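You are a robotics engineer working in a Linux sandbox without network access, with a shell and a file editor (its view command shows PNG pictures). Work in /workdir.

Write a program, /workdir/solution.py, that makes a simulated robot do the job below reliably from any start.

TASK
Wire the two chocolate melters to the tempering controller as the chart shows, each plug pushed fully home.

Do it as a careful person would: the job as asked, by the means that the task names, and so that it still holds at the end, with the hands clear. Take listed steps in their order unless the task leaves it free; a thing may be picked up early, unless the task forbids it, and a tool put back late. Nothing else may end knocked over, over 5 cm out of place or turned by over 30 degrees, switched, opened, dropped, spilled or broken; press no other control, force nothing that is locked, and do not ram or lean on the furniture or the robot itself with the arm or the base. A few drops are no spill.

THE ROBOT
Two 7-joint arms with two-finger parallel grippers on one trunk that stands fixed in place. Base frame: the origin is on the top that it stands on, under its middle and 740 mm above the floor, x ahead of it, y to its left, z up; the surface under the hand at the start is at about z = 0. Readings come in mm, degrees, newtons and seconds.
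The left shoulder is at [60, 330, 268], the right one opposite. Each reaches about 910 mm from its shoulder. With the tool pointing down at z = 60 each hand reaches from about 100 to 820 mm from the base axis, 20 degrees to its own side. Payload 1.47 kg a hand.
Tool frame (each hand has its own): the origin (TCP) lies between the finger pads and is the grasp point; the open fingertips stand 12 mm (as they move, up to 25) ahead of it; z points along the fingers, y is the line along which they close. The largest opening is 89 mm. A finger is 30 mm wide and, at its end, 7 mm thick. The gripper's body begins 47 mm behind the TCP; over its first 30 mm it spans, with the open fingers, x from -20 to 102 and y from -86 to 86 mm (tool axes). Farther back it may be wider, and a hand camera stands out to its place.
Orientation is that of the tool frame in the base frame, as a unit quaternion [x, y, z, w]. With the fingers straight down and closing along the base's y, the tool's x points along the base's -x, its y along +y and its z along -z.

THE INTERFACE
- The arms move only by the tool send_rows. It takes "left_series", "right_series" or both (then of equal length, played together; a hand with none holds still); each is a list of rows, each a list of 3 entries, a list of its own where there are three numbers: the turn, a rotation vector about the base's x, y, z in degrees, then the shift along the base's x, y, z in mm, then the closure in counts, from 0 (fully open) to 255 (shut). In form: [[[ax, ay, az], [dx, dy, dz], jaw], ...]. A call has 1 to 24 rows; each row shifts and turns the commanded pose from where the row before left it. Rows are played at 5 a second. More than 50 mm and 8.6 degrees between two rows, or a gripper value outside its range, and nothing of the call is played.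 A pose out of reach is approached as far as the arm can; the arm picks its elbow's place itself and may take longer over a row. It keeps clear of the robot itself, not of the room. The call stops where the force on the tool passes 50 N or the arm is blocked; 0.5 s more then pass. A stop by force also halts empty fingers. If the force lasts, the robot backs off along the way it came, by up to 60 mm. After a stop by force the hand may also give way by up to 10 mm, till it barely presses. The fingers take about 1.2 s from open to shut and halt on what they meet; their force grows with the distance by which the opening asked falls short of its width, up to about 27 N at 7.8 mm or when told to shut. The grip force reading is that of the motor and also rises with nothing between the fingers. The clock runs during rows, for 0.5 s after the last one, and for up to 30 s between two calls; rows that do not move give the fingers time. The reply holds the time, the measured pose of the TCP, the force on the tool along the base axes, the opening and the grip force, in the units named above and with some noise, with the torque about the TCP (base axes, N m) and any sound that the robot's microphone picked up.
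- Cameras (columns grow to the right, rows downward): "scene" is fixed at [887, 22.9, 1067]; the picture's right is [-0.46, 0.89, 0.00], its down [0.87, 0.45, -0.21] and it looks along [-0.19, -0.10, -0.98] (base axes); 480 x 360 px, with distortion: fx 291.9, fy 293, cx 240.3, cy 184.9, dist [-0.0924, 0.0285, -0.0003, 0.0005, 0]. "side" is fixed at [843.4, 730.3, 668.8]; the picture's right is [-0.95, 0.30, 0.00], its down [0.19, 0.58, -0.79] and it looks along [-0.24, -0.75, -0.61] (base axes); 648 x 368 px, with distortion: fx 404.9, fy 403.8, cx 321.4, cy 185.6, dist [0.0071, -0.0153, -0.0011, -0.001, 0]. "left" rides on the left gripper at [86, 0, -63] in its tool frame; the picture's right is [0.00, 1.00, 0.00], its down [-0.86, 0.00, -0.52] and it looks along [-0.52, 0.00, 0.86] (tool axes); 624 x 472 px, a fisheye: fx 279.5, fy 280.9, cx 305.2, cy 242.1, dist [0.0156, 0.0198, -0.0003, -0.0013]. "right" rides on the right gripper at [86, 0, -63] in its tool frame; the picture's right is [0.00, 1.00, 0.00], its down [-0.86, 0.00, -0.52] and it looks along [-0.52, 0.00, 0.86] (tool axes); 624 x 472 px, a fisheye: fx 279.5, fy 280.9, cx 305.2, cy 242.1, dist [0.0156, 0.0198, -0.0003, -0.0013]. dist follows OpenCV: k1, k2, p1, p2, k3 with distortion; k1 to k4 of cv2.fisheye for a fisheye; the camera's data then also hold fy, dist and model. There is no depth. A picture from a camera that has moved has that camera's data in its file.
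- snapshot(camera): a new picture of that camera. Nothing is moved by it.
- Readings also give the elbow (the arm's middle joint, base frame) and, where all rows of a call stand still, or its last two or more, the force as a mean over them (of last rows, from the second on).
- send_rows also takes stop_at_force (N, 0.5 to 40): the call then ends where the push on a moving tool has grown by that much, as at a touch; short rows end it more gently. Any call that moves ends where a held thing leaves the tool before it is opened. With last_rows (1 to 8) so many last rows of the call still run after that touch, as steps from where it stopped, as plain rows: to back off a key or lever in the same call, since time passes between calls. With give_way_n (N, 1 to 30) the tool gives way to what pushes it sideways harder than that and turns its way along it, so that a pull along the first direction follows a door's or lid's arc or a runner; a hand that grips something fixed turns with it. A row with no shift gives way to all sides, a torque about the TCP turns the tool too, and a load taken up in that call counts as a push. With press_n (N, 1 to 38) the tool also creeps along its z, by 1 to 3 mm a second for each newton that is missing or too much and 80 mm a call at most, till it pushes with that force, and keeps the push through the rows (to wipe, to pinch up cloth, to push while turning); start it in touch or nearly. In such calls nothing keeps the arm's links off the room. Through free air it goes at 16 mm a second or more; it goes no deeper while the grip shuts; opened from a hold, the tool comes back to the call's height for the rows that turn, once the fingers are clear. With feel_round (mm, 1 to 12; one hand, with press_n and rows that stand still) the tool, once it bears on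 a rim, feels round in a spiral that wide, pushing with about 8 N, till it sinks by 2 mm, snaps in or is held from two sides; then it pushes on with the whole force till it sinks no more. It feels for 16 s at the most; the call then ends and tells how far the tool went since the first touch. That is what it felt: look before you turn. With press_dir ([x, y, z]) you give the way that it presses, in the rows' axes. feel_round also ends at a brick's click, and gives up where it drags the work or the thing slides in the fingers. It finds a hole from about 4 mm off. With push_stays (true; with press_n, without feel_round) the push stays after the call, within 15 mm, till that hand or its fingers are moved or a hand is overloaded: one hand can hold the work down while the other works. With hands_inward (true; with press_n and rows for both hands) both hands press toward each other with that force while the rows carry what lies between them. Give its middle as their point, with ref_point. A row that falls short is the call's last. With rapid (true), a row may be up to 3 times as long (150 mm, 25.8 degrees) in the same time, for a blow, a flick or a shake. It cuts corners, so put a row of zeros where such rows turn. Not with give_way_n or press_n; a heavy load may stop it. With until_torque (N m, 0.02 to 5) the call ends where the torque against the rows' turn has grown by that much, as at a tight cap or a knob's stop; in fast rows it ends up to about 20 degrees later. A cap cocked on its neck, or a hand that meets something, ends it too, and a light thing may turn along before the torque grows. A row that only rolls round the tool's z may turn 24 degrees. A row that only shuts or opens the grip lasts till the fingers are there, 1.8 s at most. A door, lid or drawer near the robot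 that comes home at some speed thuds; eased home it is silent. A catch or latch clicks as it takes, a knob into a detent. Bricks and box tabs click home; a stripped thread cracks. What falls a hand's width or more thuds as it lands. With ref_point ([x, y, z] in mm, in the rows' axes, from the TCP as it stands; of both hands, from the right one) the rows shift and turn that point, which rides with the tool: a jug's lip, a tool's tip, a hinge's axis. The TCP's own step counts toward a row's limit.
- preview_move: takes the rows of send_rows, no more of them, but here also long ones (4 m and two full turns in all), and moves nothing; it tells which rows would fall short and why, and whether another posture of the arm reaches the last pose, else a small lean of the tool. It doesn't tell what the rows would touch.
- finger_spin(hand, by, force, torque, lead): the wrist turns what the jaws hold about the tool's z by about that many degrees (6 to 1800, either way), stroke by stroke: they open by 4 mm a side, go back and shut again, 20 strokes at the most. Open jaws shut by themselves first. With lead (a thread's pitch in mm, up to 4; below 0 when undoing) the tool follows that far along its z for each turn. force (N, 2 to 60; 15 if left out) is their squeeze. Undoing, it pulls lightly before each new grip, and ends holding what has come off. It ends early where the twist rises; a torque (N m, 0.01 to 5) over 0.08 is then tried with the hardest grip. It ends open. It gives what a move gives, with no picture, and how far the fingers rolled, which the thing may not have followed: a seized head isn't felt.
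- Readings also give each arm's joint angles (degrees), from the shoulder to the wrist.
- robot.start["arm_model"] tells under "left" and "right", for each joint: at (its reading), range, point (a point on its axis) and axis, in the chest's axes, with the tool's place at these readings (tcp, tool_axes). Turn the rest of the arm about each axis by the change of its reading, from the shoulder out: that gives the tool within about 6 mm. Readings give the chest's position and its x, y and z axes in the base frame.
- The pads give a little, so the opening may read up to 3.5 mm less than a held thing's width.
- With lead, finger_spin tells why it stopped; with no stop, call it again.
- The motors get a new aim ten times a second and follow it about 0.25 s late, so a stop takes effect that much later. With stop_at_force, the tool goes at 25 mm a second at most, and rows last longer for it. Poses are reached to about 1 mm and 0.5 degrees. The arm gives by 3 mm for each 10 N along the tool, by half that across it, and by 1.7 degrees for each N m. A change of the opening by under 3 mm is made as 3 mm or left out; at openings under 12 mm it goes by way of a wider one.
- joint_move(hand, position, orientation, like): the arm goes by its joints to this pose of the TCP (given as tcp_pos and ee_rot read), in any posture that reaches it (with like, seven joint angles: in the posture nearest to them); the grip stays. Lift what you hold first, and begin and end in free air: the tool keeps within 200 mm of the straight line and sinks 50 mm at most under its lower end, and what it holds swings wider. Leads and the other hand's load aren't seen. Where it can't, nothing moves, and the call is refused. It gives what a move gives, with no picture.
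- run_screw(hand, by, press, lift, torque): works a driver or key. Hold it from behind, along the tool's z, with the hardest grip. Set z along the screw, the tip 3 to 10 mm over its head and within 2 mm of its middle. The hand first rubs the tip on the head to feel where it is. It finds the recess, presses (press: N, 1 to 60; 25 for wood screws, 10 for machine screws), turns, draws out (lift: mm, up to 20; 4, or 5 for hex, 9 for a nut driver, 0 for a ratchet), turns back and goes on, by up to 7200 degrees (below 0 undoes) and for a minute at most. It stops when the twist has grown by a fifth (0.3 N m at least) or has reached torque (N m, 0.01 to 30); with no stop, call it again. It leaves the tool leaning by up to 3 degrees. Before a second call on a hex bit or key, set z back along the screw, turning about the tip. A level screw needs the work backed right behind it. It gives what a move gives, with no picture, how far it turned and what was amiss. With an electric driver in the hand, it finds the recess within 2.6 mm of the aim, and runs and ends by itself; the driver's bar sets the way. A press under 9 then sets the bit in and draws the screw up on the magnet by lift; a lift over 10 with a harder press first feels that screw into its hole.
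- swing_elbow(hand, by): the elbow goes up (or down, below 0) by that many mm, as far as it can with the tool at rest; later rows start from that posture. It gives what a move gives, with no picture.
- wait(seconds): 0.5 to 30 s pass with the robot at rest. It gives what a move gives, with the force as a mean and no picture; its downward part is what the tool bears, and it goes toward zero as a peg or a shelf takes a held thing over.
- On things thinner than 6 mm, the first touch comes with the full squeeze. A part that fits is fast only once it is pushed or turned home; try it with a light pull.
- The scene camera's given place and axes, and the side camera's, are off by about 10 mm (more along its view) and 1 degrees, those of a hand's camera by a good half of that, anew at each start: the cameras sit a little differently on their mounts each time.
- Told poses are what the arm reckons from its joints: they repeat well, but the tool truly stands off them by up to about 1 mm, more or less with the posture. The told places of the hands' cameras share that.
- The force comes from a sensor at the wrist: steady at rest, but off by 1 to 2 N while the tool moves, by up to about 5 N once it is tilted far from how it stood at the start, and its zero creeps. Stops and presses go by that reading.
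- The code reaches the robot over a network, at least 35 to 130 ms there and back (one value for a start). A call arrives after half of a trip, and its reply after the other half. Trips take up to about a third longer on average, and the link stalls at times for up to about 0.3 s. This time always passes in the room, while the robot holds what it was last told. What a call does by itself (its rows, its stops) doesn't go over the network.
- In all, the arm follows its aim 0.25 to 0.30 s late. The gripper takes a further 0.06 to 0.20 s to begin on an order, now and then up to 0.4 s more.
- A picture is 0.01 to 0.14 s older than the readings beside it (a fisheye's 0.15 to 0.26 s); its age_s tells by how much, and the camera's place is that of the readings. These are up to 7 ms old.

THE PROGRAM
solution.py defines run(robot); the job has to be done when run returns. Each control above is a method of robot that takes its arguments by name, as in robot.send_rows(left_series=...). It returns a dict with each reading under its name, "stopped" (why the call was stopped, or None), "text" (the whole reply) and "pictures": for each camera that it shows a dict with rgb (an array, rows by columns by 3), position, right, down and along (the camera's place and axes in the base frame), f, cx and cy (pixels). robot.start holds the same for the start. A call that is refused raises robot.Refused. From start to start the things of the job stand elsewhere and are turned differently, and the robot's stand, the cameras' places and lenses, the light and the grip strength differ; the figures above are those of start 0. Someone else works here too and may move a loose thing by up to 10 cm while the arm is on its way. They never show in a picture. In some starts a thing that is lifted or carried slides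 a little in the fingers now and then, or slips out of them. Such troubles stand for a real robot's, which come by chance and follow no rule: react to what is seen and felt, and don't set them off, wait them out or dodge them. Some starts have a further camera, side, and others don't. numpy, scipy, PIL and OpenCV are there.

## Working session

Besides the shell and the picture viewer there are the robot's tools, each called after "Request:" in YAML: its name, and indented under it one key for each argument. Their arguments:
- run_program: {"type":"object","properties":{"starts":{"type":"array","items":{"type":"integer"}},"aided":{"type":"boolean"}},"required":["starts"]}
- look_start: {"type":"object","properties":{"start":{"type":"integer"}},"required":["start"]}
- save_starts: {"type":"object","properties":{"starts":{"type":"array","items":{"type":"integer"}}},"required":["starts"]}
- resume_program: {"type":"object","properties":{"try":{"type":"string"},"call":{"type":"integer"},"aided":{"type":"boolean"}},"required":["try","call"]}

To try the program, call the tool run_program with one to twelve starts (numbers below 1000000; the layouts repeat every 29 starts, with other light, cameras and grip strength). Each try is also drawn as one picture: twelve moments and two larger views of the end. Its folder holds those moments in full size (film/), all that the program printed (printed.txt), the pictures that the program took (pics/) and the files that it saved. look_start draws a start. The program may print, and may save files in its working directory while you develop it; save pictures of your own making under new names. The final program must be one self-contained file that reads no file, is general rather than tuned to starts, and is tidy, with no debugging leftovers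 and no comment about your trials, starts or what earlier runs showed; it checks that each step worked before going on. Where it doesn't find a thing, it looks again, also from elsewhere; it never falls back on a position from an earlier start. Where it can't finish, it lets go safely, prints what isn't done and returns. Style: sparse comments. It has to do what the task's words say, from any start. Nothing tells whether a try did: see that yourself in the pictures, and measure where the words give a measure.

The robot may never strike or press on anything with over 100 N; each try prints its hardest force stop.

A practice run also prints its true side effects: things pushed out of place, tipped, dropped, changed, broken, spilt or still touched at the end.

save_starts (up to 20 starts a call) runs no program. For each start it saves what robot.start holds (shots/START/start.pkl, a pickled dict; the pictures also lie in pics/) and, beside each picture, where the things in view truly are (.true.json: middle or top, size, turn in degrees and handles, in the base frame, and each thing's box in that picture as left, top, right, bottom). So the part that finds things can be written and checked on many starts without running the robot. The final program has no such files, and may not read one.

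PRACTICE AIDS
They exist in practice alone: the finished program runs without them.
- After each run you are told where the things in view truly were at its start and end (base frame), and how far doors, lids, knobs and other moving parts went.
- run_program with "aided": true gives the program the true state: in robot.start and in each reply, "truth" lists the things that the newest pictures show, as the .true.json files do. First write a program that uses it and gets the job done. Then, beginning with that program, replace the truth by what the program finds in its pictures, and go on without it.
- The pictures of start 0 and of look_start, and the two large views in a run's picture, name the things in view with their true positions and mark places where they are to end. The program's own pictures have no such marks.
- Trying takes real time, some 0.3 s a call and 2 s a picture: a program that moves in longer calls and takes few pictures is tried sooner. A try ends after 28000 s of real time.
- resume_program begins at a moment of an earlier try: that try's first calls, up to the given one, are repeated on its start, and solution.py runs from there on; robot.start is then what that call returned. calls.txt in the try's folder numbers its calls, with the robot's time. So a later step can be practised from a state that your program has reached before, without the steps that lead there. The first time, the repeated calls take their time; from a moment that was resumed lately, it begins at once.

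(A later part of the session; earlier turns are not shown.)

```bash
cd /workdir; wc -l src/*.py dev/*; cat mk.sh; cat src/head.py src/geo.py src/arm.py
```

```text
    92 src/arm.py
    91 src/geo.py
    11 src/head.py
   529 src/job.py
   220 src/motion.py
   229 src/scene.py
   344 src/see.py
    79 src/view.py
    37 dev/base.py
     1 dev/brief.sh
    31 dev/cam.py
    11 dev/data.py
    50 dev/dbg.py
    22 dev/env.py
    53 dev/feas.py
    25 dev/kin.py
    20 dev/layouts.py
     1 dev/mkx.sh
     1 dev/model0.py
    12 dev/mont.py
    22 dev/plantest.py
    15 dev/shows.py
    24 dev/top.py
     1 dev/tr.sh
    26 dev/xjob.py
  1947 total
cd /workdir
python3 - "$1" <<'PY'
import sys
parts=[open('src/%s.py'%n).read().strip('\n') for n in 'head geo arm view see motion scene job'.split()]
s=parts[0]+'\n\n'+'\n\n\n'.join(parts[1:])+'\n'
if sys.argv[1]=='final': s=''.join(l for l in s.splitlines(True) if '#DBG' not in l)
else: s+='\n\n'+open('dev/dbg.py').read()
open('solution.py','w').write(s)
PY
import collections
import itertools
from dataclasses import dataclass

import cv2
import numpy as np
from scipy import ndimage
from scipy.optimize import least_squares
from scipy.spatial.distance import cdist
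from scipy.spatial.transform import Rotation

# ---------------------------------------------------------------- the things, in mm

SOCKET_Z, RING_RADIUS = 45.0, 12.15
# all from the box's middle: sockets along the face, the face, the sides, and the back rim that a hand may press on
MELTER = dict(colours=("red", "yellow"), depth=80, width=95, rim=66, height=129)
BOXES = {"controller": dict(sockets=(-78, -26, 26, 78), colours=("red", "red", "yellow", "yellow"),
                            depth=70, width=110, rim=45, height=103),
         "dark melter": dict(MELTER, sockets=(12, 64)),
         "white melter": dict(MELTER, sockets=(-64, -12))}
PLUGS = {"red": dict(radius=7.5, pin=9.5, cord=4.5), "yellow": dict(radius=6.25, pin=14.0, cord=3.5)}
BODY, TAIL, CORD_LENGTH, CORD_Z = 28.0, 38.0, 385.0, 3.0
CHART_LEAN, CHART_DOT_DROP = 20.0, 123.0
# the sockets as the chart draws them, and how far from its middle
CHART_DOTS = {("dark melter", 0): -171, ("dark melter", 1): -121, ("controller", 0): -67, ("controller", 1): -23,
              ("controller", 2): 21, ("controller", 3): 63, ("white melter", 0): 119, ("white melter", 1): 168}
RING_SEEN, PLUG_SEEN, CHART_SEEN, LINE_SEEN, NO_LINK = 0.17, 0.35, 0.2, 0.08, 30.0
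WALL_DISTANCE, LEAST_GAP, GOOD_GAP = 620.0, 7.0, 15.0
FINGER_REACH, FINGER_HALF_WIDTH = 25.0, 15.0
CARRY_Z, CLEAR_Z = 68.0, 215.0
HOLD_FORCE, FULL_PUSH = 33.0, 44.0      # newtons
UP = np.array([0.0, 0.0, 1.0])


# ---------------------------------------------------------------- geometry

def turn(vec):
    return Rotation.from_rotvec(vec).as_matrix()


def turn_between(R0, R1):
    return Rotation.from_matrix(R1 @ np.swapaxes(R0, -1, -2)).as_rotvec()


def tool_down(yaw, lean=0.0, roll=0.0):
    """Fingers down, camera toward `yaw`; lean tips the wrist to the camera's side, roll to the right of it."""
    return Rotation.from_euler("ZYX", [yaw, lean, 180 + roll], degrees=True).as_matrix()


def heading(yaw):
    return np.array([np.cos(np.radians(yaw)), np.sin(np.radians(yaw)), 0.0])


def wrap(degrees):
    return (degrees + 180) % 360 - 180


def grid(*axes):
    return np.stack(np.meshgrid(*axes, indexing="ij"), -1).astype(float)


def place(points, pose):
    """Points of a thing's own frame in the base frame, for one pose (x, y, yaw) or a stack of them."""
    points, pose = np.asarray(points, float), np.asarray(pose, float)
    x, y, yaw = np.moveaxis(pose.reshape(pose.shape[:-1] + (1,) * (points.ndim - 1) + (3,)), -1, 0)
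    c, s = np.cos(np.radians(yaw)), np.sin(np.radians(yaw))
    a, b, z = np.moveaxis(points, -1, 0)
    return np.stack([x + c * a - s * b, y + s * a + c * b, z + 0 * x], -1)


def climb(score, pose, step, rounds):
    """The best pose near a guess, by ever finer grids."""
    offsets = grid(*[np.arange(-3, 4)] * 3).reshape(-1, 3)
    for k in range(rounds):
        poses = pose + offsets * step / 2 ** k
        scores = score(poses)
        pose = poses[scores.argmax()]
    return pose, scores.max()


def block(pose, centre, half, lean=0.0):
    """A cuboid (centre, axes, half sizes) given in the frame of a thing."""
    return place(centre, pose), Rotation.from_euler("ZY", [pose[2], lean], degrees=True).as_matrix(), np.array(half)


def block_gaps(points, blocks):
    """Distance of each point from the nearest of the blocks, below zero inside it."""
    gaps = np.full(points.shape[:-1], np.inf)
    for centre, axes, half in blocks:
        out = np.abs((points - centre) @ axes) - half
        gaps = np.minimum(gaps, np.linalg.norm(np.maximum(out, 0), axis=-1) + np.minimum(out.max(-1), 0))
    return gaps


def pose_steps(p0, R0, p1, R1, mm=40.0, degrees=8.0):
    vec = turn_between(R0, R1)
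    n = int(max(1, np.ceil(np.linalg.norm(p1 - p0) / mm), np.ceil(np.degrees(np.linalg.norm(vec)) / degrees)))
    return [(p0 + (p1 - p0) * k / n, turn(vec * k / n) @ R0) for k in range(1, n + 1)]


def along_path(poses):
    return poses[:1] + [step for a, b in zip(poses, poses[1:]) for step in pose_steps(*a, *b, 30, 12)]
# ---------------------------------------------------------------- arm model

ARM_LENGTH, WRIST_BACK = 722.0, 247.0
# link, centre (ahead, inward, up from the shoulder, arm upright and folded), radius
LINK_BALLS = np.array([
    [0, 0, 0, 0, 52], [0, 0, 45, 0, 50],
    [1, 0, 85, 0, 46], [1, 0, 85, 45, 46], [1, 0, 85, 90, 48], [1, 0, 85, 130, 50],
    [1, 0, 45, 130, 52], [1, 0, 0, 50, 50], [1, 0, 0, 90, 52], [1, 0, 0, 130, 52],
    [1, 0, 0, 170, 52], [1, 0, 0, 210, 52],
    [2, 10, -20, 245, 55], [2, 30, -45, 270, 55], [2, 52, -50, 293, 52],
    [3, 52, 10, 293, 50], [3, 52, 55, 293, 50], [3, 95, 55, 285, 52], [3, 130, 35, 255, 54],
    [3, 130, 10, 210, 52], [3, 130, 0, 165, 48], [3, 130, 0, 120, 46],
    [4, 130, 0, 80, 46], [4, 130, -30, 40, 44], [4, 130, -50, -5, 42], [4, 130, -50, -50, 44],
    [5, 130, 0, -50, 46], [5, 130, 35, -50, 44], [5, 170, 0, -50, 48], [5, 206, 0, -35, 48],
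    [5, 206, 0, -80, 46], [5, 206, 0, -125, 44]], float)
UPPER_ARM = np.count_nonzero(LINK_BALLS[:, 0] < 2)
# centre in the tool frame, radius
HAND_BALLS = np.array([[0, 0, -140, 48], [0, 22, -90, 38], [0, -22, -90, 38], [0, 52, -60, 24], [0, -52, -60, 24],
                       [95, 0, -85, 26], [60, 0, -115, 22], [-42, 0, -108, 28], [0, 0, 0, 28]], float)
# the hand more closely, as points on its outline; each part is given by x from, x to, half of y, z from, z to
HAND_PARTS = [(-15, 15, 22, -10, 25), (-15, 15, 40, -35, -10), (-20, 20, 66, -77, -47), (-34, 34, 56, -120, -80),
              (-42, 42, 54, -190, -120), (-60, -35, 20, -130, -86), (78, 116, 20, -105, -68)]
HAND_POINTS = np.vstack([grid([x0, x1], np.linspace(-y, y, 5), np.linspace(z0, z1, 5)).reshape(-1, 3)
                         for x0, x1, y, z0, z1 in HAND_PARTS])


class Arm:
    """Kinematics and a hull of balls, for many postures (rows of Q, radians) at once."""

    def __init__(self, start, side):
        model, chest = start["arm_model"][side], np.array(start["chest position"])
        self.inward = 1.0 if side == "right" else -1.0
        self.at = np.radians(model["at"])
        self.low, self.high = np.radians(np.array(model["range"]) + [3, -3]).T
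        self.points = np.array(model["point"]) + chest
        self.axes = np.array(model["axis"]) / np.linalg.norm(model["axis"], axis=1)[:, None]
        self.cross = np.cross(np.eye(3), self.axes[:, None])
        self.tcp = np.array(model["tcp"]) + chest
        self.tool = Rotation.from_matrix(np.array(model["tool_axes"]).T).as_matrix()
        link = LINK_BALLS[:, 0].astype(int)
        R, t = self.links(np.radians([[0, 0, 0, 180, 0, 0, 0]]))
        centres = self.points[1] + LINK_BALLS[:, 1:4] * [1, self.inward, 1]
        centres = np.einsum("nji,nj->ni", R[0, link], centres - t[0, link])
        self.centres = np.vstack([centres, self.tcp + HAND_BALLS[:, :3] @ self.tool.T])
        self.link = np.r_[link, [6] * len(HAND_BALLS)]
        self.radii = np.r_[LINK_BALLS[:, 4], HAND_BALLS[:, 3]]

    def links(self, Q):
        angle = (Q - self.at)[..., None, None]
        R = np.eye(3) + np.sin(angle) * self.cross + (1 - np.cos(angle)) * (self.cross @ self.cross)
        t = self.points - np.einsum("nkij,kj->nki", R, self.points)
        for i in range(1, 7):
            t[:, i] = np.einsum("nij,nj->ni", R[:, i - 1], t[:, i]) + t[:, i - 1]
            R[:, i] = R[:, i - 1] @ R[:, i]
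        return R, t

    def pose(self, q):
        R, t = self.links(q[None])
        return R[0, 6] @ self.tcp + t[0, 6], R[0, 6] @ self.tool

    def balls(self, Q):
        R, t = self.links(Q)
        return np.einsum("nkij,kj->nki", R[:, self.link], self.centres) + t[:, self.link]

    def solve(self, Q, p, R, rounds=12):
        """Least joint motion to the pose, as the robot's own rows make it; also tells which got there."""
        for _ in range(rounds):
            Rl, tl = self.links(Q)
            tcp = Rl[:, 6] @ self.tcp + tl[:, 6]
            err = np.c_[(p - tcp) / 1000, turn_between(Rl[:, 6] @ self.tool, R)]
            there = (err ** 2).sum(1) < 1e-6
            if there.all():
                break
            axes = np.einsum("nkij,kj->nki", Rl, self.axes)
            lever = (tcp[:, None] - np.einsum("nkij,kj->nki", Rl, self.points) - tl) / 1000
            Jt = np.concatenate([np.cross(axes, lever), axes], 2)
            step = (Jt @ np.linalg.solve(Jt.swapaxes(1, 2) @ Jt + 1e-5 * np.eye(6), err[..., None]))[..., 0]
            Q = np.clip(Q + step / np.maximum(1, np.abs(step).max(1, keepdims=True) / 0.35), self.low, self.high)
        return Q, there

    def may_reach(self, p, R):
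        """A quick bound: the wrist has to lie within the arm's length of the shoulder."""
        return np.linalg.norm(p - WRIST_BACK * R[:, 2] - self.points[1]) < ARM_LENGTH

    def postures(self, p, R, near):
        """Elbow-up postures for a pose, with the upper arm's bulge on either side."""
        if not self.may_reach(p, R):
            return np.zeros((0, 7))
        seeds = [[j1, j2, j3, 90, 0, 60, 0] for swing in range(-54, 101, 14)
                 for j1, j2, j3 in ((20 - swing, 40, swing), (200 - swing, -40, swing - 180))]
        Q, there = self.solve(np.vstack([np.radians(seeds), near]), p, R, 30)
        return Q[there & (Q[:, 0] > -1.1)]
```

```bash
cd /workdir; cat src/job.py
```

```text
# ---------------------------------------------------------------- planning

@dataclass(frozen=True)
class Grip:
    """How a hand takes a plug: how far behind its front, with what lean, how far turned off its axis,
    and how far it then rolls about that axis toward its own shoulder."""
    hand: Hand
    back: float = 23.0
    lean: float = 3.0
    skew: float = 0.0
    roll: float = 0.0

    def pose(self, plug):
        lean = np.radians(self.lean)
        tips = plug.height - PLUGS[plug.colour]["radius"] + 1.3
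        z = tips + FINGER_REACH * np.cos(lean) + FINGER_HALF_WIDTH * abs(np.sin(lean))
        return np.r_[plug.at(self.back)[:2], z], tool_down(plug.pose[2] + self.skew, self.lean)

    def lifted(self, plug, height=CARRY_Z):
        p, R = self.pose(plug)
        return p + (height - plug.height) * UP, R

    def way_down(self, plug):
        p, R = self.pose(plug)
        above = p - 80 * R[:, 2]
        return [(above + 80 * UP, R)] * (self.hand.room.hand_gap([(above, R)]) < 40) + [(above, R), (p, R)]

    def rolled(self, plug, height=SOCKET_Z):
        p, R = self.pose(plug)
        spin = turn(-heading(plug.pose[2]) * np.radians(self.roll) * self.hand.outward)
        return plug.at(0) + spin @ (p - plug.at(0)) + (height - plug.height) * UP, spin @ R

    def behind(self, plug):
        """Fingers round the boot of a plug in a socket, to push on the rear of its body."""
        p, R = self.rolled(plug)
        return p + (BODY + FINGER_HALF_WIDTH + 2 - self.back) * heading(plug.pose[2]) + 8 * R[:, 2], R

    def laying(self, spot, height=0.0):
        """The pose that lays the gripped plug down, with the hand upright again."""
        p, R = Grip(self.hand, self.back, skew=180 * round(self.skew / 180)).pose(spot)
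        return p + max(22 * abs(np.sin(np.radians(self.lean - 3))), height - spot.height) * UP, R

    def tip(self, plug):
        """The end of the gripped plug's pin, in the tool's frame."""
        p, R = self.pose(plug)
        return (plug.at(-PLUGS[plug.colour]["pin"]) - p) @ R

    def opening(self, plug):
        skew = np.radians(self.skew)
        return 12 + 2 * PLUGS[plug.colour]["radius"] / abs(np.cos(skew)) + 2 * FINGER_HALF_WIDTH * abs(np.tan(skew))

    def meets(self, cords, plug):
        """Which points of other cords lie under or between the fingers on their way down."""
        p, R = self.pose(plug)
        x, y, _ = np.abs((cords - p) @ R).T
        return (x < FINGER_HALF_WIDTH + 2) & (y < self.opening(plug) / 2 + 8)

    def is_clean(self, cords, plug):
        return np.count_nonzero(self.meets(cords, plug)) <= 5


@dataclass
class Plan:
    """A grip and the postures to start it from, best first. The plug goes to the socket, to a spot or just aside."""
    grip: Grip
    postures: np.ndarray
    gap: float
    goal: object = "socket"


class Planner:
    """Finds grips and postures for bringing a plug into one socket; grips that have failed count against."""

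    def __init__(self, scene, socket, failed):
        self.scene, self.socket, self.room, self.failed = scene, socket, scene.room, failed
        self.holds = {hand: self.find_holds(hand) for hand in scene.hands}
        self.grips = self.rank(Grip(hand, back, lean, 0, roll) for hand, back, lean, roll
                               in itertools.product(scene.hands, (23, 29, 18), (3, 10, -8), (0, 18, -15, 30, -28)))
        self.fits = {}

    def rank(self, grips, back=23):
        costs = [(1.5 * abs(grip.back - back) + 0.8 * abs(grip.lean - 3) + abs(grip.roll) / 2
                  + abs(wrap(2 * grip.skew)) / 2 + 35 * (abs(grip.skew) > 90) + 15 * self.failed.count(grip), grip)
                 for grip in grips]
        return sorted(costs, key=lambda entry: entry[0])

    def find_holds(self, hand):
        """Postures in which shut fingers press on the box behind the socket: above it, on it, their gap and cost."""
        name, index = self.socket
        box, pose, found = BOXES[name], self.scene.boxes[name], [(np.zeros((0, 7)),) * 2 + (np.zeros(0),) * 2]
        for offset, roll, spin in itertools.product((0, -35, 35, -70, 70), (0, 20, 40), (0, 90, 180)):
            along = box["sockets"][index] + offset
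            R = turn(heading(pose[2]) * np.radians(-hand.outward * roll)) @ tool_down(pose[2] + spin * hand.outward)
            p = place([-box["rim"], along, box["height"]], pose) - FINGER_REACH * R[:, 2]
            if abs(along) < box["width"] - 25:
                postures = hand.arm.postures(p + 60 * UP, R, hand.q)
                above, down, gaps = hand.follow(postures, [(p + 60 * UP, R), (p, R)], hand.room_gap)
                some = slice(None, None, 1 + len(gaps) // 8)
                found.append((above[some], down[some], gaps[some], np.full(len(gaps), abs(offset) / 12 + roll / 20)[some]))
        return [np.concatenate(part) for part in zip(*found)]

    def hold_gaps(self, hand, Q):
        """The room that each hold of the other hand has, for each posture of this one."""
        above, down, gaps, _ = self.holds[hand.other]
        return np.minimum(np.minimum(hand.arm_gaps(Q, above), hand.arm_gaps(Q, down)), gaps)

    def way_in(self, grip):
        """Over the other leads, down in front of the socket, and home."""
        pin = PLUGS[socket_colour(self.socket)]["pin"]
        return [grip.rolled(self.scene.seat(self.socket, out), height)
                for out, height in ((pin + 24, CARRY_Z), (pin + 9, SOCKET_Z), (0, SOCKET_Z))]

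    def fits_socket(self, grip):
        if grip not in self.fits:
            hand, way = grip.hand, self.way_in(grip)
            self.fits[grip] = False
            if len(self.holds[hand.other][0]) and self.room.hand_gap(way) > 2:
                end = hand.follow(hand.arm.postures(*way[1], hand.q), way[1:], hand.room_gap)[1]
                self.fits[grip] = len(end) and self.hold_gaps(hand, end).max() > LEAST_GAP
        return self.fits[grip]

    def carry(self, grip, plug, end):
        """The way of a plug from the table to a pose, round any corner of a box; None if there is none."""
        start = grip.lifted(plug)
        if self.room.hand_gap([grip.pose(plug), start], grip.tip(plug)) < 3:
            return None
        via = (start[0] + end[0]) / 2 + 70 * heading(self.scene.seat(self.socket).pose[2])
        ways = [start, end], [start, (via, turn(turn_between(start[1], end[1]) / 2) @ start[1]), end]
        return next((way for way in ways if self.room.hand_gap(way, grip.tip(plug)) > 3), None)

    def best_grip(self, path_of):
        """The best grip and postures for a path that ends at the socket; the plain grip wins if it has room."""
        best = (-np.inf, None)
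        for cost, grip in self.grips:
            if best[0] > 42 - cost:
                break
            hand, path = grip.hand, path_of(grip)
            if not path or not self.fits_socket(grip):
                continue
            Q, end, gaps = hand.follow(hand.arm.postures(*path[0], hand.q), path, hand.room_gap)
            if len(Q):
                holds = self.hold_gaps(hand, end)
                hold = (worth(holds) - self.holds[hand.other][3]).argmax(1)
                gaps = np.minimum(gaps, holds[np.arange(len(Q)), hold])
                merits = hand.merit(Q, gaps) + hand.merit(end, gaps) - cost - self.holds[hand.other][3][hold]
                order = [k for k in np.argsort(-merits) if gaps[k] > LEAST_GAP]
                if order and merits[order[0]] > best[0]:
                    best = merits[order[0]], Plan(grip, Q[order], gaps[order[0]])
        return best[1]

    def can_take(self, grip, plug):
        return grip.hand.arm.may_reach(*grip.pose(plug)) and self.room.hand_gap(grip.way_down(plug)) > 4

    def insertion(self, plug, cords):
        def path_of(grip):
            if grip.is_clean(cords, plug) and self.can_take(grip, plug):
                way_in = self.way_in(grip)
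                carry = self.carry(grip, plug, way_in[0])
                return carry and grip.way_down(plug) + carry + way_in[1:]

        return self.best_grip(path_of)

    def second_push(self):
        def path_of(grip):
            p, R = grip.behind(self.scene.seat(self.socket, 7))
            return [(p + 140 * UP, R), (p, R), grip.behind(self.scene.seat(self.socket))]

        return self.best_grip(path_of)

    def spots(self, cords):
        """Places on the table to lay the plug, the clearest and nearest to the socket first."""
        seat = self.scene.seat(self.socket)
        mates = set(next(lead for lead in self.scene.leads if self.socket in lead)) & self.scene.entered
        found = []
        for out, along, yaw in itertools.product(range(45, 190, 20), range(-240, 241, 16), (0, -35, 35, -70, 70, 180)):
            pose = np.r_[place([out, along, 0], seat.pose)[:2], seat.pose[2] + yaw]
            spot = Plug(seat.colour, pose, PLUGS[seat.colour]["radius"])
            if (block_gaps(spot.at(np.array([-14, 20, 55])), self.room.boxes).min() > 25 and
                    all(np.linalg.norm(spot.at(TAIL) - self.scene.seat(mate).at(TAIL)) < 0.7 * CORD_LENGTH for mate in mates)):
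                found.append((spot.crowding(cords, 30) / 3 + np.hypot(out - 65, along) / 100 + abs(yaw) / 50, spot))
        return [spot for _, spot in sorted(found, key=lambda entry: entry[0])]

    def table_grips(self, plug):
        hands = sorted(self.scene.hands, key=lambda hand: -hand.outward * plug.pose[1])
        ways = itertools.product((3, -8, 18, -18, 30, -30, -45), (0, -20, 20, -40, 40), (0, 180), (14, 26, 4, -3))
        return self.rank((Grip(hand, back, lean, skew + flip) for lean, skew, flip, back in ways for hand in hands), 14)

    def shift(self, plug, cords, least):
        """A way to lay an awkward plug where it can be taken for the socket."""
        spots, usable = self.spots(cords)[:120], {}
        for _, grip in self.table_grips(plug):
            if not (grip.is_clean(cords, plug) and self.can_take(grip, plug)):
                continue
            hand, path = grip.hand, grip.way_down(plug)
            Q, _, gaps = hand.follow(hand.arm.postures(*path[0], hand.q), path + [grip.lifted(plug)], hand.room_gap)
            Q = Q[gaps > least]
            for spot in spots if len(Q) else []:
                down = [grip.laying(spot, CARRY_Z), grip.laying(spot)]
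                carry = usable.get(spot, True) and hand.arm.may_reach(*down[0]) and self.carry(grip, plug, down[0])
                if not carry or self.room.hand_gap(down) < 8:
                    continue
                starts, _, gaps = hand.follow(Q, path + carry + down[1:], hand.room_gap)
                if (gaps > least).any():
                    if spot not in usable:
                        onward = self.insertion(spot, cords)
                        usable[spot] = bool(onward and onward.gap > least + 3)
                    if usable[spot]:
                        return Plan(grip, starts[np.argsort(-hand.merit(starts, gaps))], gaps.max(), spot)
        return None

    def nudge(self, plug, cords):
        """A grip, however close to other cords, for sliding the plug a little way along the table."""
        grips = [(cost + np.count_nonzero(grip.meets(cords, plug)), grip) for cost, grip in self.table_grips(plug)]
        for _, grip in sorted(grips, key=lambda entry: entry[0]):
            if self.can_take(grip, plug):
                hand, path = grip.hand, grip.way_down(plug)
                Q, _, gaps = hand.follow(hand.arm.postures(*path[0], hand.q), path, hand.room_gap)
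                if len(Q):
                    return Plan(grip, Q[np.argsort(-hand.merit(Q, gaps))], gaps.max(), "aside")
        return None

    def plan(self, plug, cords):
        direct = self.insertion(plug, cords)
        if direct and direct.gap > GOOD_GAP:
            return direct
        return (self.shift(plug, cords, GOOD_GAP) or direct or self.shift(plug, cords, LEAST_GAP)
                or self.nudge(plug, cords))

    def slide(self, grip, plug, cords, end):
        """Where to slide the gripped plug first, out from under other cords, and its way from there to `end`."""
        def cost(offset):
            met = np.any([grip.meets(cords, plug.moved(offset * share)) for share in np.linspace(0, 1, 5)], 0)
            return plug.moved(offset).crowding(cords, 14 if end else 30) + met.sum() / 2 + np.linalg.norm(offset) / 15

        hand = grip.hand
        offsets = place(grid(np.arange(-60, 46, 15), np.arange(-45, 46, 15), [0]).reshape(-1, 3), [0, 0, plug.pose[2]])
        for offset in sorted(offsets, key=cost):
            slid = plug.moved(offset)
            low = [grip.pose(plug), grip.lifted(slid, plug.height + 5)]
            onward = self.carry(grip, slid, end) if end else []
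            if (onward is not None and (end or offset.any()) and self.room.hand_gap(low, grip.tip(plug)) > 3
                    and len(hand.follow(hand.q[None], low + onward, hand.room_gap)[0])):
                return slid, onward
        return plug, self.carry(grip, plug, end) or [grip.lifted(plug), end] if end else []


# ---------------------------------------------------------------- the job

class Job:
    def __init__(self, robot):
        self.link, self.room = Link(robot), Room()
        self.hands = left, right = [Hand(self.link, self.room, side) for side in ("left", "right")]
        left.other, right.other = right, left
        self.scene = Scene(self.hands, self.room)
        self.failed = collections.defaultdict(list)     # for each socket the grips of the tries that failed
        self.turns, self.socket, self.grip = collections.Counter(), None, None

    def run(self):
        for hand in self.hands:
            hand.go(np.r_[hand.pos[:2] + [40, 0], 470])
        self.scene.get_bearings()
        while True:
            self.scene.survey()
            self.socket, self.grip = self.next_socket(), None
            if self.socket is None:
                return
            self.turns[self.socket] += 1
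            debug("==", self.socket, self.link.state["time_s"])  #DBG
            planner = Planner(self.scene, self.socket, self.failed[self.socket])
            try:
                if self.socket in self.scene.entered:
                    self.push_again(planner)
                else:
                    self.move_plug(planner)
            except Trouble as trouble:
                print("%s, socket %d: %s" % (self.socket[0], self.socket[1] + 1, trouble))
                self.failed[self.socket].append(self.grip)
                self.let_go()

    def next_socket(self):
        """Finish what is begun; else take the lead whose plugs the loops of the others would lie on."""
        scene = self.scene

        def covers(lead, other):
            ends = np.array([scene.seat(socket).at(TAIL) for socket in lead])
            radius, yaw = np.linalg.norm(ends[1] - ends[0]) / 2, scene.boxes["controller"][2]
            loop = block([*ends.mean(0)[:2], yaw], [0, 0, 0], [CORD_LENGTH / 2 - 0.57 * radius, radius, 99])
            return sum(np.clip(1 - block_gaps(scene.plugs[socket].at(BODY), [loop]) / 70, 0, 1)
                       for socket in other if scene.plugs.get(socket))

        def rank(entry):
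            lead, socket, mate = entry
            others = [other for other in scene.leads if other != lead and not set(other) <= scene.entered]
            span = np.linalg.norm(scene.seat(socket).at(0) - scene.plugs[mate].at(0)) if scene.plugs.get(mate) else 0
            return (len(self.failed[socket]) // 3, socket not in scene.entered, self.socket not in lead,
                    mate not in scene.entered, sum(covers(lead, other) - covers(other, lead) for other in others),
                    len(self.failed[socket]) // 2, socket != self.socket, -span)

        wanted = [(lead, socket, mate) for lead in scene.leads for socket, mate in (lead, lead[::-1])
                  if socket not in scene.home & scene.entered and self.turns[socket] < 10
                  and (socket in scene.entered or scene.plugs.get(socket))]
        return min(wanted, key=rank)[1] if wanted else None

    def move_plug(self, planner):
        """Bring the socket's plug home, or to a better place to take it from."""
        scene, plug = self.scene, self.scene.plugs[self.socket]
        cords = scene.cords_round(plug)
        if plug.crowding(cords, 45) > 2:
            plug = scene.look_down_on(plug)
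            cords = scene.cords_round(plug)
        plan = planner.plan(plug, cords)
        if plan is None:
            raise Trouble("the %s plug cannot be reached" % plug.colour)
        grip, hand = self.begin(plan, plan.grip.opening(plug))
        debug_plan(self, plan, plug, cords)  #DBG
        hand.move(*grip.way_down(plug)[-2])
        plug = scene.look_again(hand, plug)
        self.take(plug, plan.goal != "aside")
        end = (None if plan.goal == "aside" else planner.way_in(grip)[0] if plan.goal == "socket"
               else grip.laying(plan.goal, CARRY_Z))
        slid, way = planner.slide(grip, plug, cords, end)
        debug("  slide", place(slid.at(0) - plug.at(0), [0, 0, -plug.pose[2]])[:2], plug.crowding(cords, 14), slid.crowding(cords, 14), len(way))  #DBG
        pull = min(5 + len(planner.failed), 9)
        if (slid.pose != plug.pose).any():
            hand.move(*grip.lifted(plug, plug.height + 5), mm=3, stop_at_force=pull)
            hand.move(*grip.lifted(slid, plug.height + 5), mm=5, stop_at_force=pull)
        try:
            for pose in way:
                hand.move(*pose, mm=10, stop_at_force=pull)
            if plan.goal == "socket":
                self.insert(planner)
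            else:
                self.lay_down(*(grip.laying(plan.goal) if end else grip.pose(slid)))
        except Trouble:
            self.give_back(slid, cords)
            raise

    def begin(self, plan, opening):
        self.grip, hand = plan.grip, plan.grip.hand
        self.scene.park(hand.other)
        hand.set_opening(opening)
        hand.travel(plan.postures)
        return self.grip, hand

    def take(self, plug, alone):
        hand, (p, R) = self.grip.hand, self.grip.pose(plug)
        hand.move(p - 32 * R[:, 2], R, mm=25)
        stopped = hand.go(p, R, mm=5, stop_at_force=6)
        if stopped and hand.pos[2] > p[2] + (3.5 if alone else 6):
            raise Trouble("the fingers met something over the plug")
        if stopped:
            hand.go(hand.pos + 0.7 * UP)
        hand.set_opening(0)
        hand.rest()
        if not (self.holds_plug(hand) or not alone and hand.width > 2 * PLUGS[plug.colour]["radius"]):
            raise Trouble("the fingers closed to %.1f mm, not on the plug alone" % hand.width)

    def holds_plug(self, hand):
        return hand.jaw == 255 and -3 < hand.width - 2 * PLUGS[socket_colour(self.socket)]["radius"] < 1.5

    def lay_down(self, p, R):
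        hand = self.grip.hand
        hand.go(p + UP, R, mm=5, stop_at_force=4)
        hand.set_opening(hand.width + 12)
        hand.rise()

    def give_back(self, plug, cords):
        """After a failed try, lay a plug that is still in the hand on a clear place on the way back."""
        grip, hand = self.grip, self.grip.hand
        self.lift_holder(hand.other)
        if self.socket in self.scene.entered or not self.holds_plug(hand):
            return
        seat = self.scene.seat(self.socket)
        if np.linalg.norm(hand.pos - grip.rolled(seat)[0]) < 35:
            hand.go(hand.pos + 20 * heading(seat.pose[2]), mm=5, stop_at_force=15)
            hand.go(hand.pos + (CARRY_Z - SOCKET_Z) * UP, mm=10, stop_at_force=5)
        yaw = np.degrees(np.arctan2(hand.rot[1, 0], hand.rot[0, 0])) - grip.skew
        here = np.r_[(hand.pos - grip.back * heading(yaw))[:2], plug.pose[2] + wrap(yaw - plug.pose[2])]
        spots = [Plug(plug.colour, pose, plug.height) for pose in np.linspace(here, plug.pose, 12)[2:]]
        spot = min((spot for spot in spots if spot is spots[-1] or self.room.hand_gap([grip.pose(spot)], grip.tip(spot)) > 8),
                   key=lambda spot: spot.crowding(cords, 26) + np.linalg.norm((spot.pose - here)[:2]) / 20)
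        hand.go(*grip.lifted(spot), mm=10, stop_at_force=6)
        self.lay_down(np.r_[hand.pos[:2], grip.pose(spot)[0][2]], hand.rot)

    def insert(self, planner):
        hand, seat = self.grip.hand, self.scene.seat(self.socket)
        _, ready, home = planner.way_in(self.grip)
        hand.move(*ready, mm=10, stop_at_force=6)
        self.hold_box(hand.other, planner)
        hand.tare()
        self.link.snapped = False
        self.scene.home.discard(self.socket)
        self.find_hole(hand, seat, ready, home[0])
        self.scene.begun.add(self.socket)
        self.scene.entered.add(self.socket)
        self.push(hand, home[0], 5)
        if not self.link.snapped:
            self.push_from_behind(hand)
        self.leave(hand)

    def push_again(self, planner):
        plan = planner.second_push()
        if plan is None:
            raise Trouble("the plug in the socket cannot be reached")
        grip, hand = self.begin(plan, 26)
        p, R = grip.behind(self.scene.seat(self.socket, 7))
        hand.move(p + 45 * UP, R)
        hand.move(p, R, mm=5, stop_at_force=5)
        self.hold_box(hand.other, planner)
        hand.tare()
        self.link.snapped = False
        self.push_from_behind(hand)
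        self.leave(hand)

    def hold_box(self, hand, planner):
        above, _, _, costs = planner.holds[hand]
        gaps = planner.hold_gaps(hand.other, hand.other.q[None])[0]
        if gaps.max() < LEAST_GAP:
            raise Trouble("there is no room to hold the box")
        merits = np.where(gaps >= LEAST_GAP, hand.merit(above, gaps) - costs, -np.inf)
        debug("  hold", gaps[merits.argmax()].round(), gaps.max().round(), costs[merits.argmax()])  #DBG
        hand.set_opening(0)
        hand.travel(above[np.argsort(-merits)[:np.isfinite(merits).sum()]])
        top = hand.pos - 60 * UP
        hand.move(top + 8 * UP, mm=20)
        hand.tare()
        if not hand.go(top - 8 * UP, mm=1.2, stop_at_force=4):
            raise Trouble("the box is not under the holding hand")
        for _ in range(8):
            if hand.force[2] > HOLD_FORCE - 6:
                return
            self.link.bear({hand: HOLD_FORCE * UP})
        raise Trouble("the box could not be held")

    def find_hole(self, hand, seat, ready, home):
        """Bring the pin into the socket's hole, feeling round for it where it meets the face."""
        out, pin = heading(seat.pose[2]), PLUGS[seat.colour]["pin"]
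        side = np.cross(UP, out)
        for offset in (0 * UP, 5 * UP, -5 * UP, 5 * side, -5 * side):
            if offset.any():
                hand.go(hand.pos + 10 * out, mm=5)
                hand.go(ready[0] + offset, ready[1], mm=5)
                hand.rest()
            if not self.holds_plug(hand):
                raise Trouble("the plug slipped out of the fingers")
            hand.go(home + offset - 3 * out, ready[1], mm=3, stop_at_force=3)
            touch = (hand.pos - home) @ out
            debug("  touch", touch, pin)  #DBG
            if self.link.snapped or touch < pin - 4:
                return
            hand.rest(3, press_n=6, press_dir=(-out).tolist(), feel_round=7)
            left = (hand.pos - home) @ out
            debug("  felt", left, place(hand.pos - home, [0, 0, -seat.pose[2]]))  #DBG
            if self.link.snapped or left < min(touch - 2.5, pin) or left < min(touch - 1.8, pin - 2.8):
                return
        raise Trouble("the socket's hole was not found")

    def push(self, hand, home, overrun):
        """Push straight in, against the other hand, until the plug snaps home; tells whether the full force was reached."""
        out, push = heading(self.scene.seat(self.socket).pose[2]), 0.0
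        for _ in range(30):
            push, left = hand.force @ out, (hand.pos - home) @ out
            if self.link.snapped or push > FULL_PUSH or left < -overrun:
                break
            astray, wanted = hand.pos - home - left * out, min(push + 6, FULL_PUSH + 3)
            if self.link.bear({hand: wanted * out + np.clip(astray, -4, 4), hand.other: HOLD_FORCE * UP - 0.45 * push * out}):
                break
        debug("  pushed", self.link.snapped, push, left, hand.force, hand.other.force)  #DBG
        for _ in range(5):
            if np.linalg.norm(hand.force) < 3.5:
                break
            self.link.bear({hand: 0 * UP, hand.other: HOLD_FORCE * UP}, 14)
        return push > FULL_PUSH

    def push_from_behind(self, hand):
        """Where the plug slides in the fingers, take it by its boot and push on the rear of its body."""
        plug, out = PLUGS[socket_colour(self.socket)], 7
        for _ in range(4):
            hand.set_opening(26)
            hand.go(*self.grip.behind(self.scene.seat(self.socket, out)), mm=5, stop_at_force=6)
            hand.set_opening(0)
            hand.rest()
            debug("  boot", out, hand.width)  #DBG
            if plug["cord"] + 1.5 < hand.width < 2 * plug["radius"] - 2:
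                break
            out += 5 if hand.width > plug["radius"] else -5
        else:
            raise Trouble("the plug's boot was not found")
        full = self.push(hand, self.grip.behind(self.scene.seat(self.socket))[0], 12)
        if not (self.link.snapped or full):
            raise Trouble("the plug did not go home")

    def leave(self, hand):
        self.scene.home.add(self.socket)
        hand.set_opening(26)
        hand.go(hand.pos + 4 * heading(self.scene.seat(self.socket).pose[2]) + 12 * UP, mm=7)
        self.lift_holder(hand.other)
        hand.rise()

    def lift_holder(self, hand):
        if hand.pos[2] < CLEAR_Z and hand.jaw == 255:
            hand.go(hand.pos + 75 * UP, mm=20)
            self.scene.park(hand)

    def let_go(self):
        """Free both hands, without letting anything fall, and take them up."""
        if self.grip:
            hand = self.grip.hand
            self.lift_holder(hand.other)
            down = np.r_[hand.pos[:2], 33], hand.rot
            if hand.jaw == 255 and hand.width > 8 and self.socket not in self.scene.entered:
                hand.go(*down, mm=5, stop_at_force=4)
            hand.set_opening(max(26, hand.width + 12))
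            hand.rise()


def run(robot):
    job = Job(robot)
    debug_start(job)  #DBG
    try:
        job.run()
    except Trouble as trouble:
        print("Stopped:", trouble)
    if not job.scene.leads:
        print("Not done: nothing is wired.")
    for name, index in itertools.chain(*job.scene.leads):
        if (name, index) not in job.scene.home & job.scene.entered:
            print("Not done: no plug is home in socket %d of the %s." % (index + 1, name))
    debug_end(job)  #DBG
```

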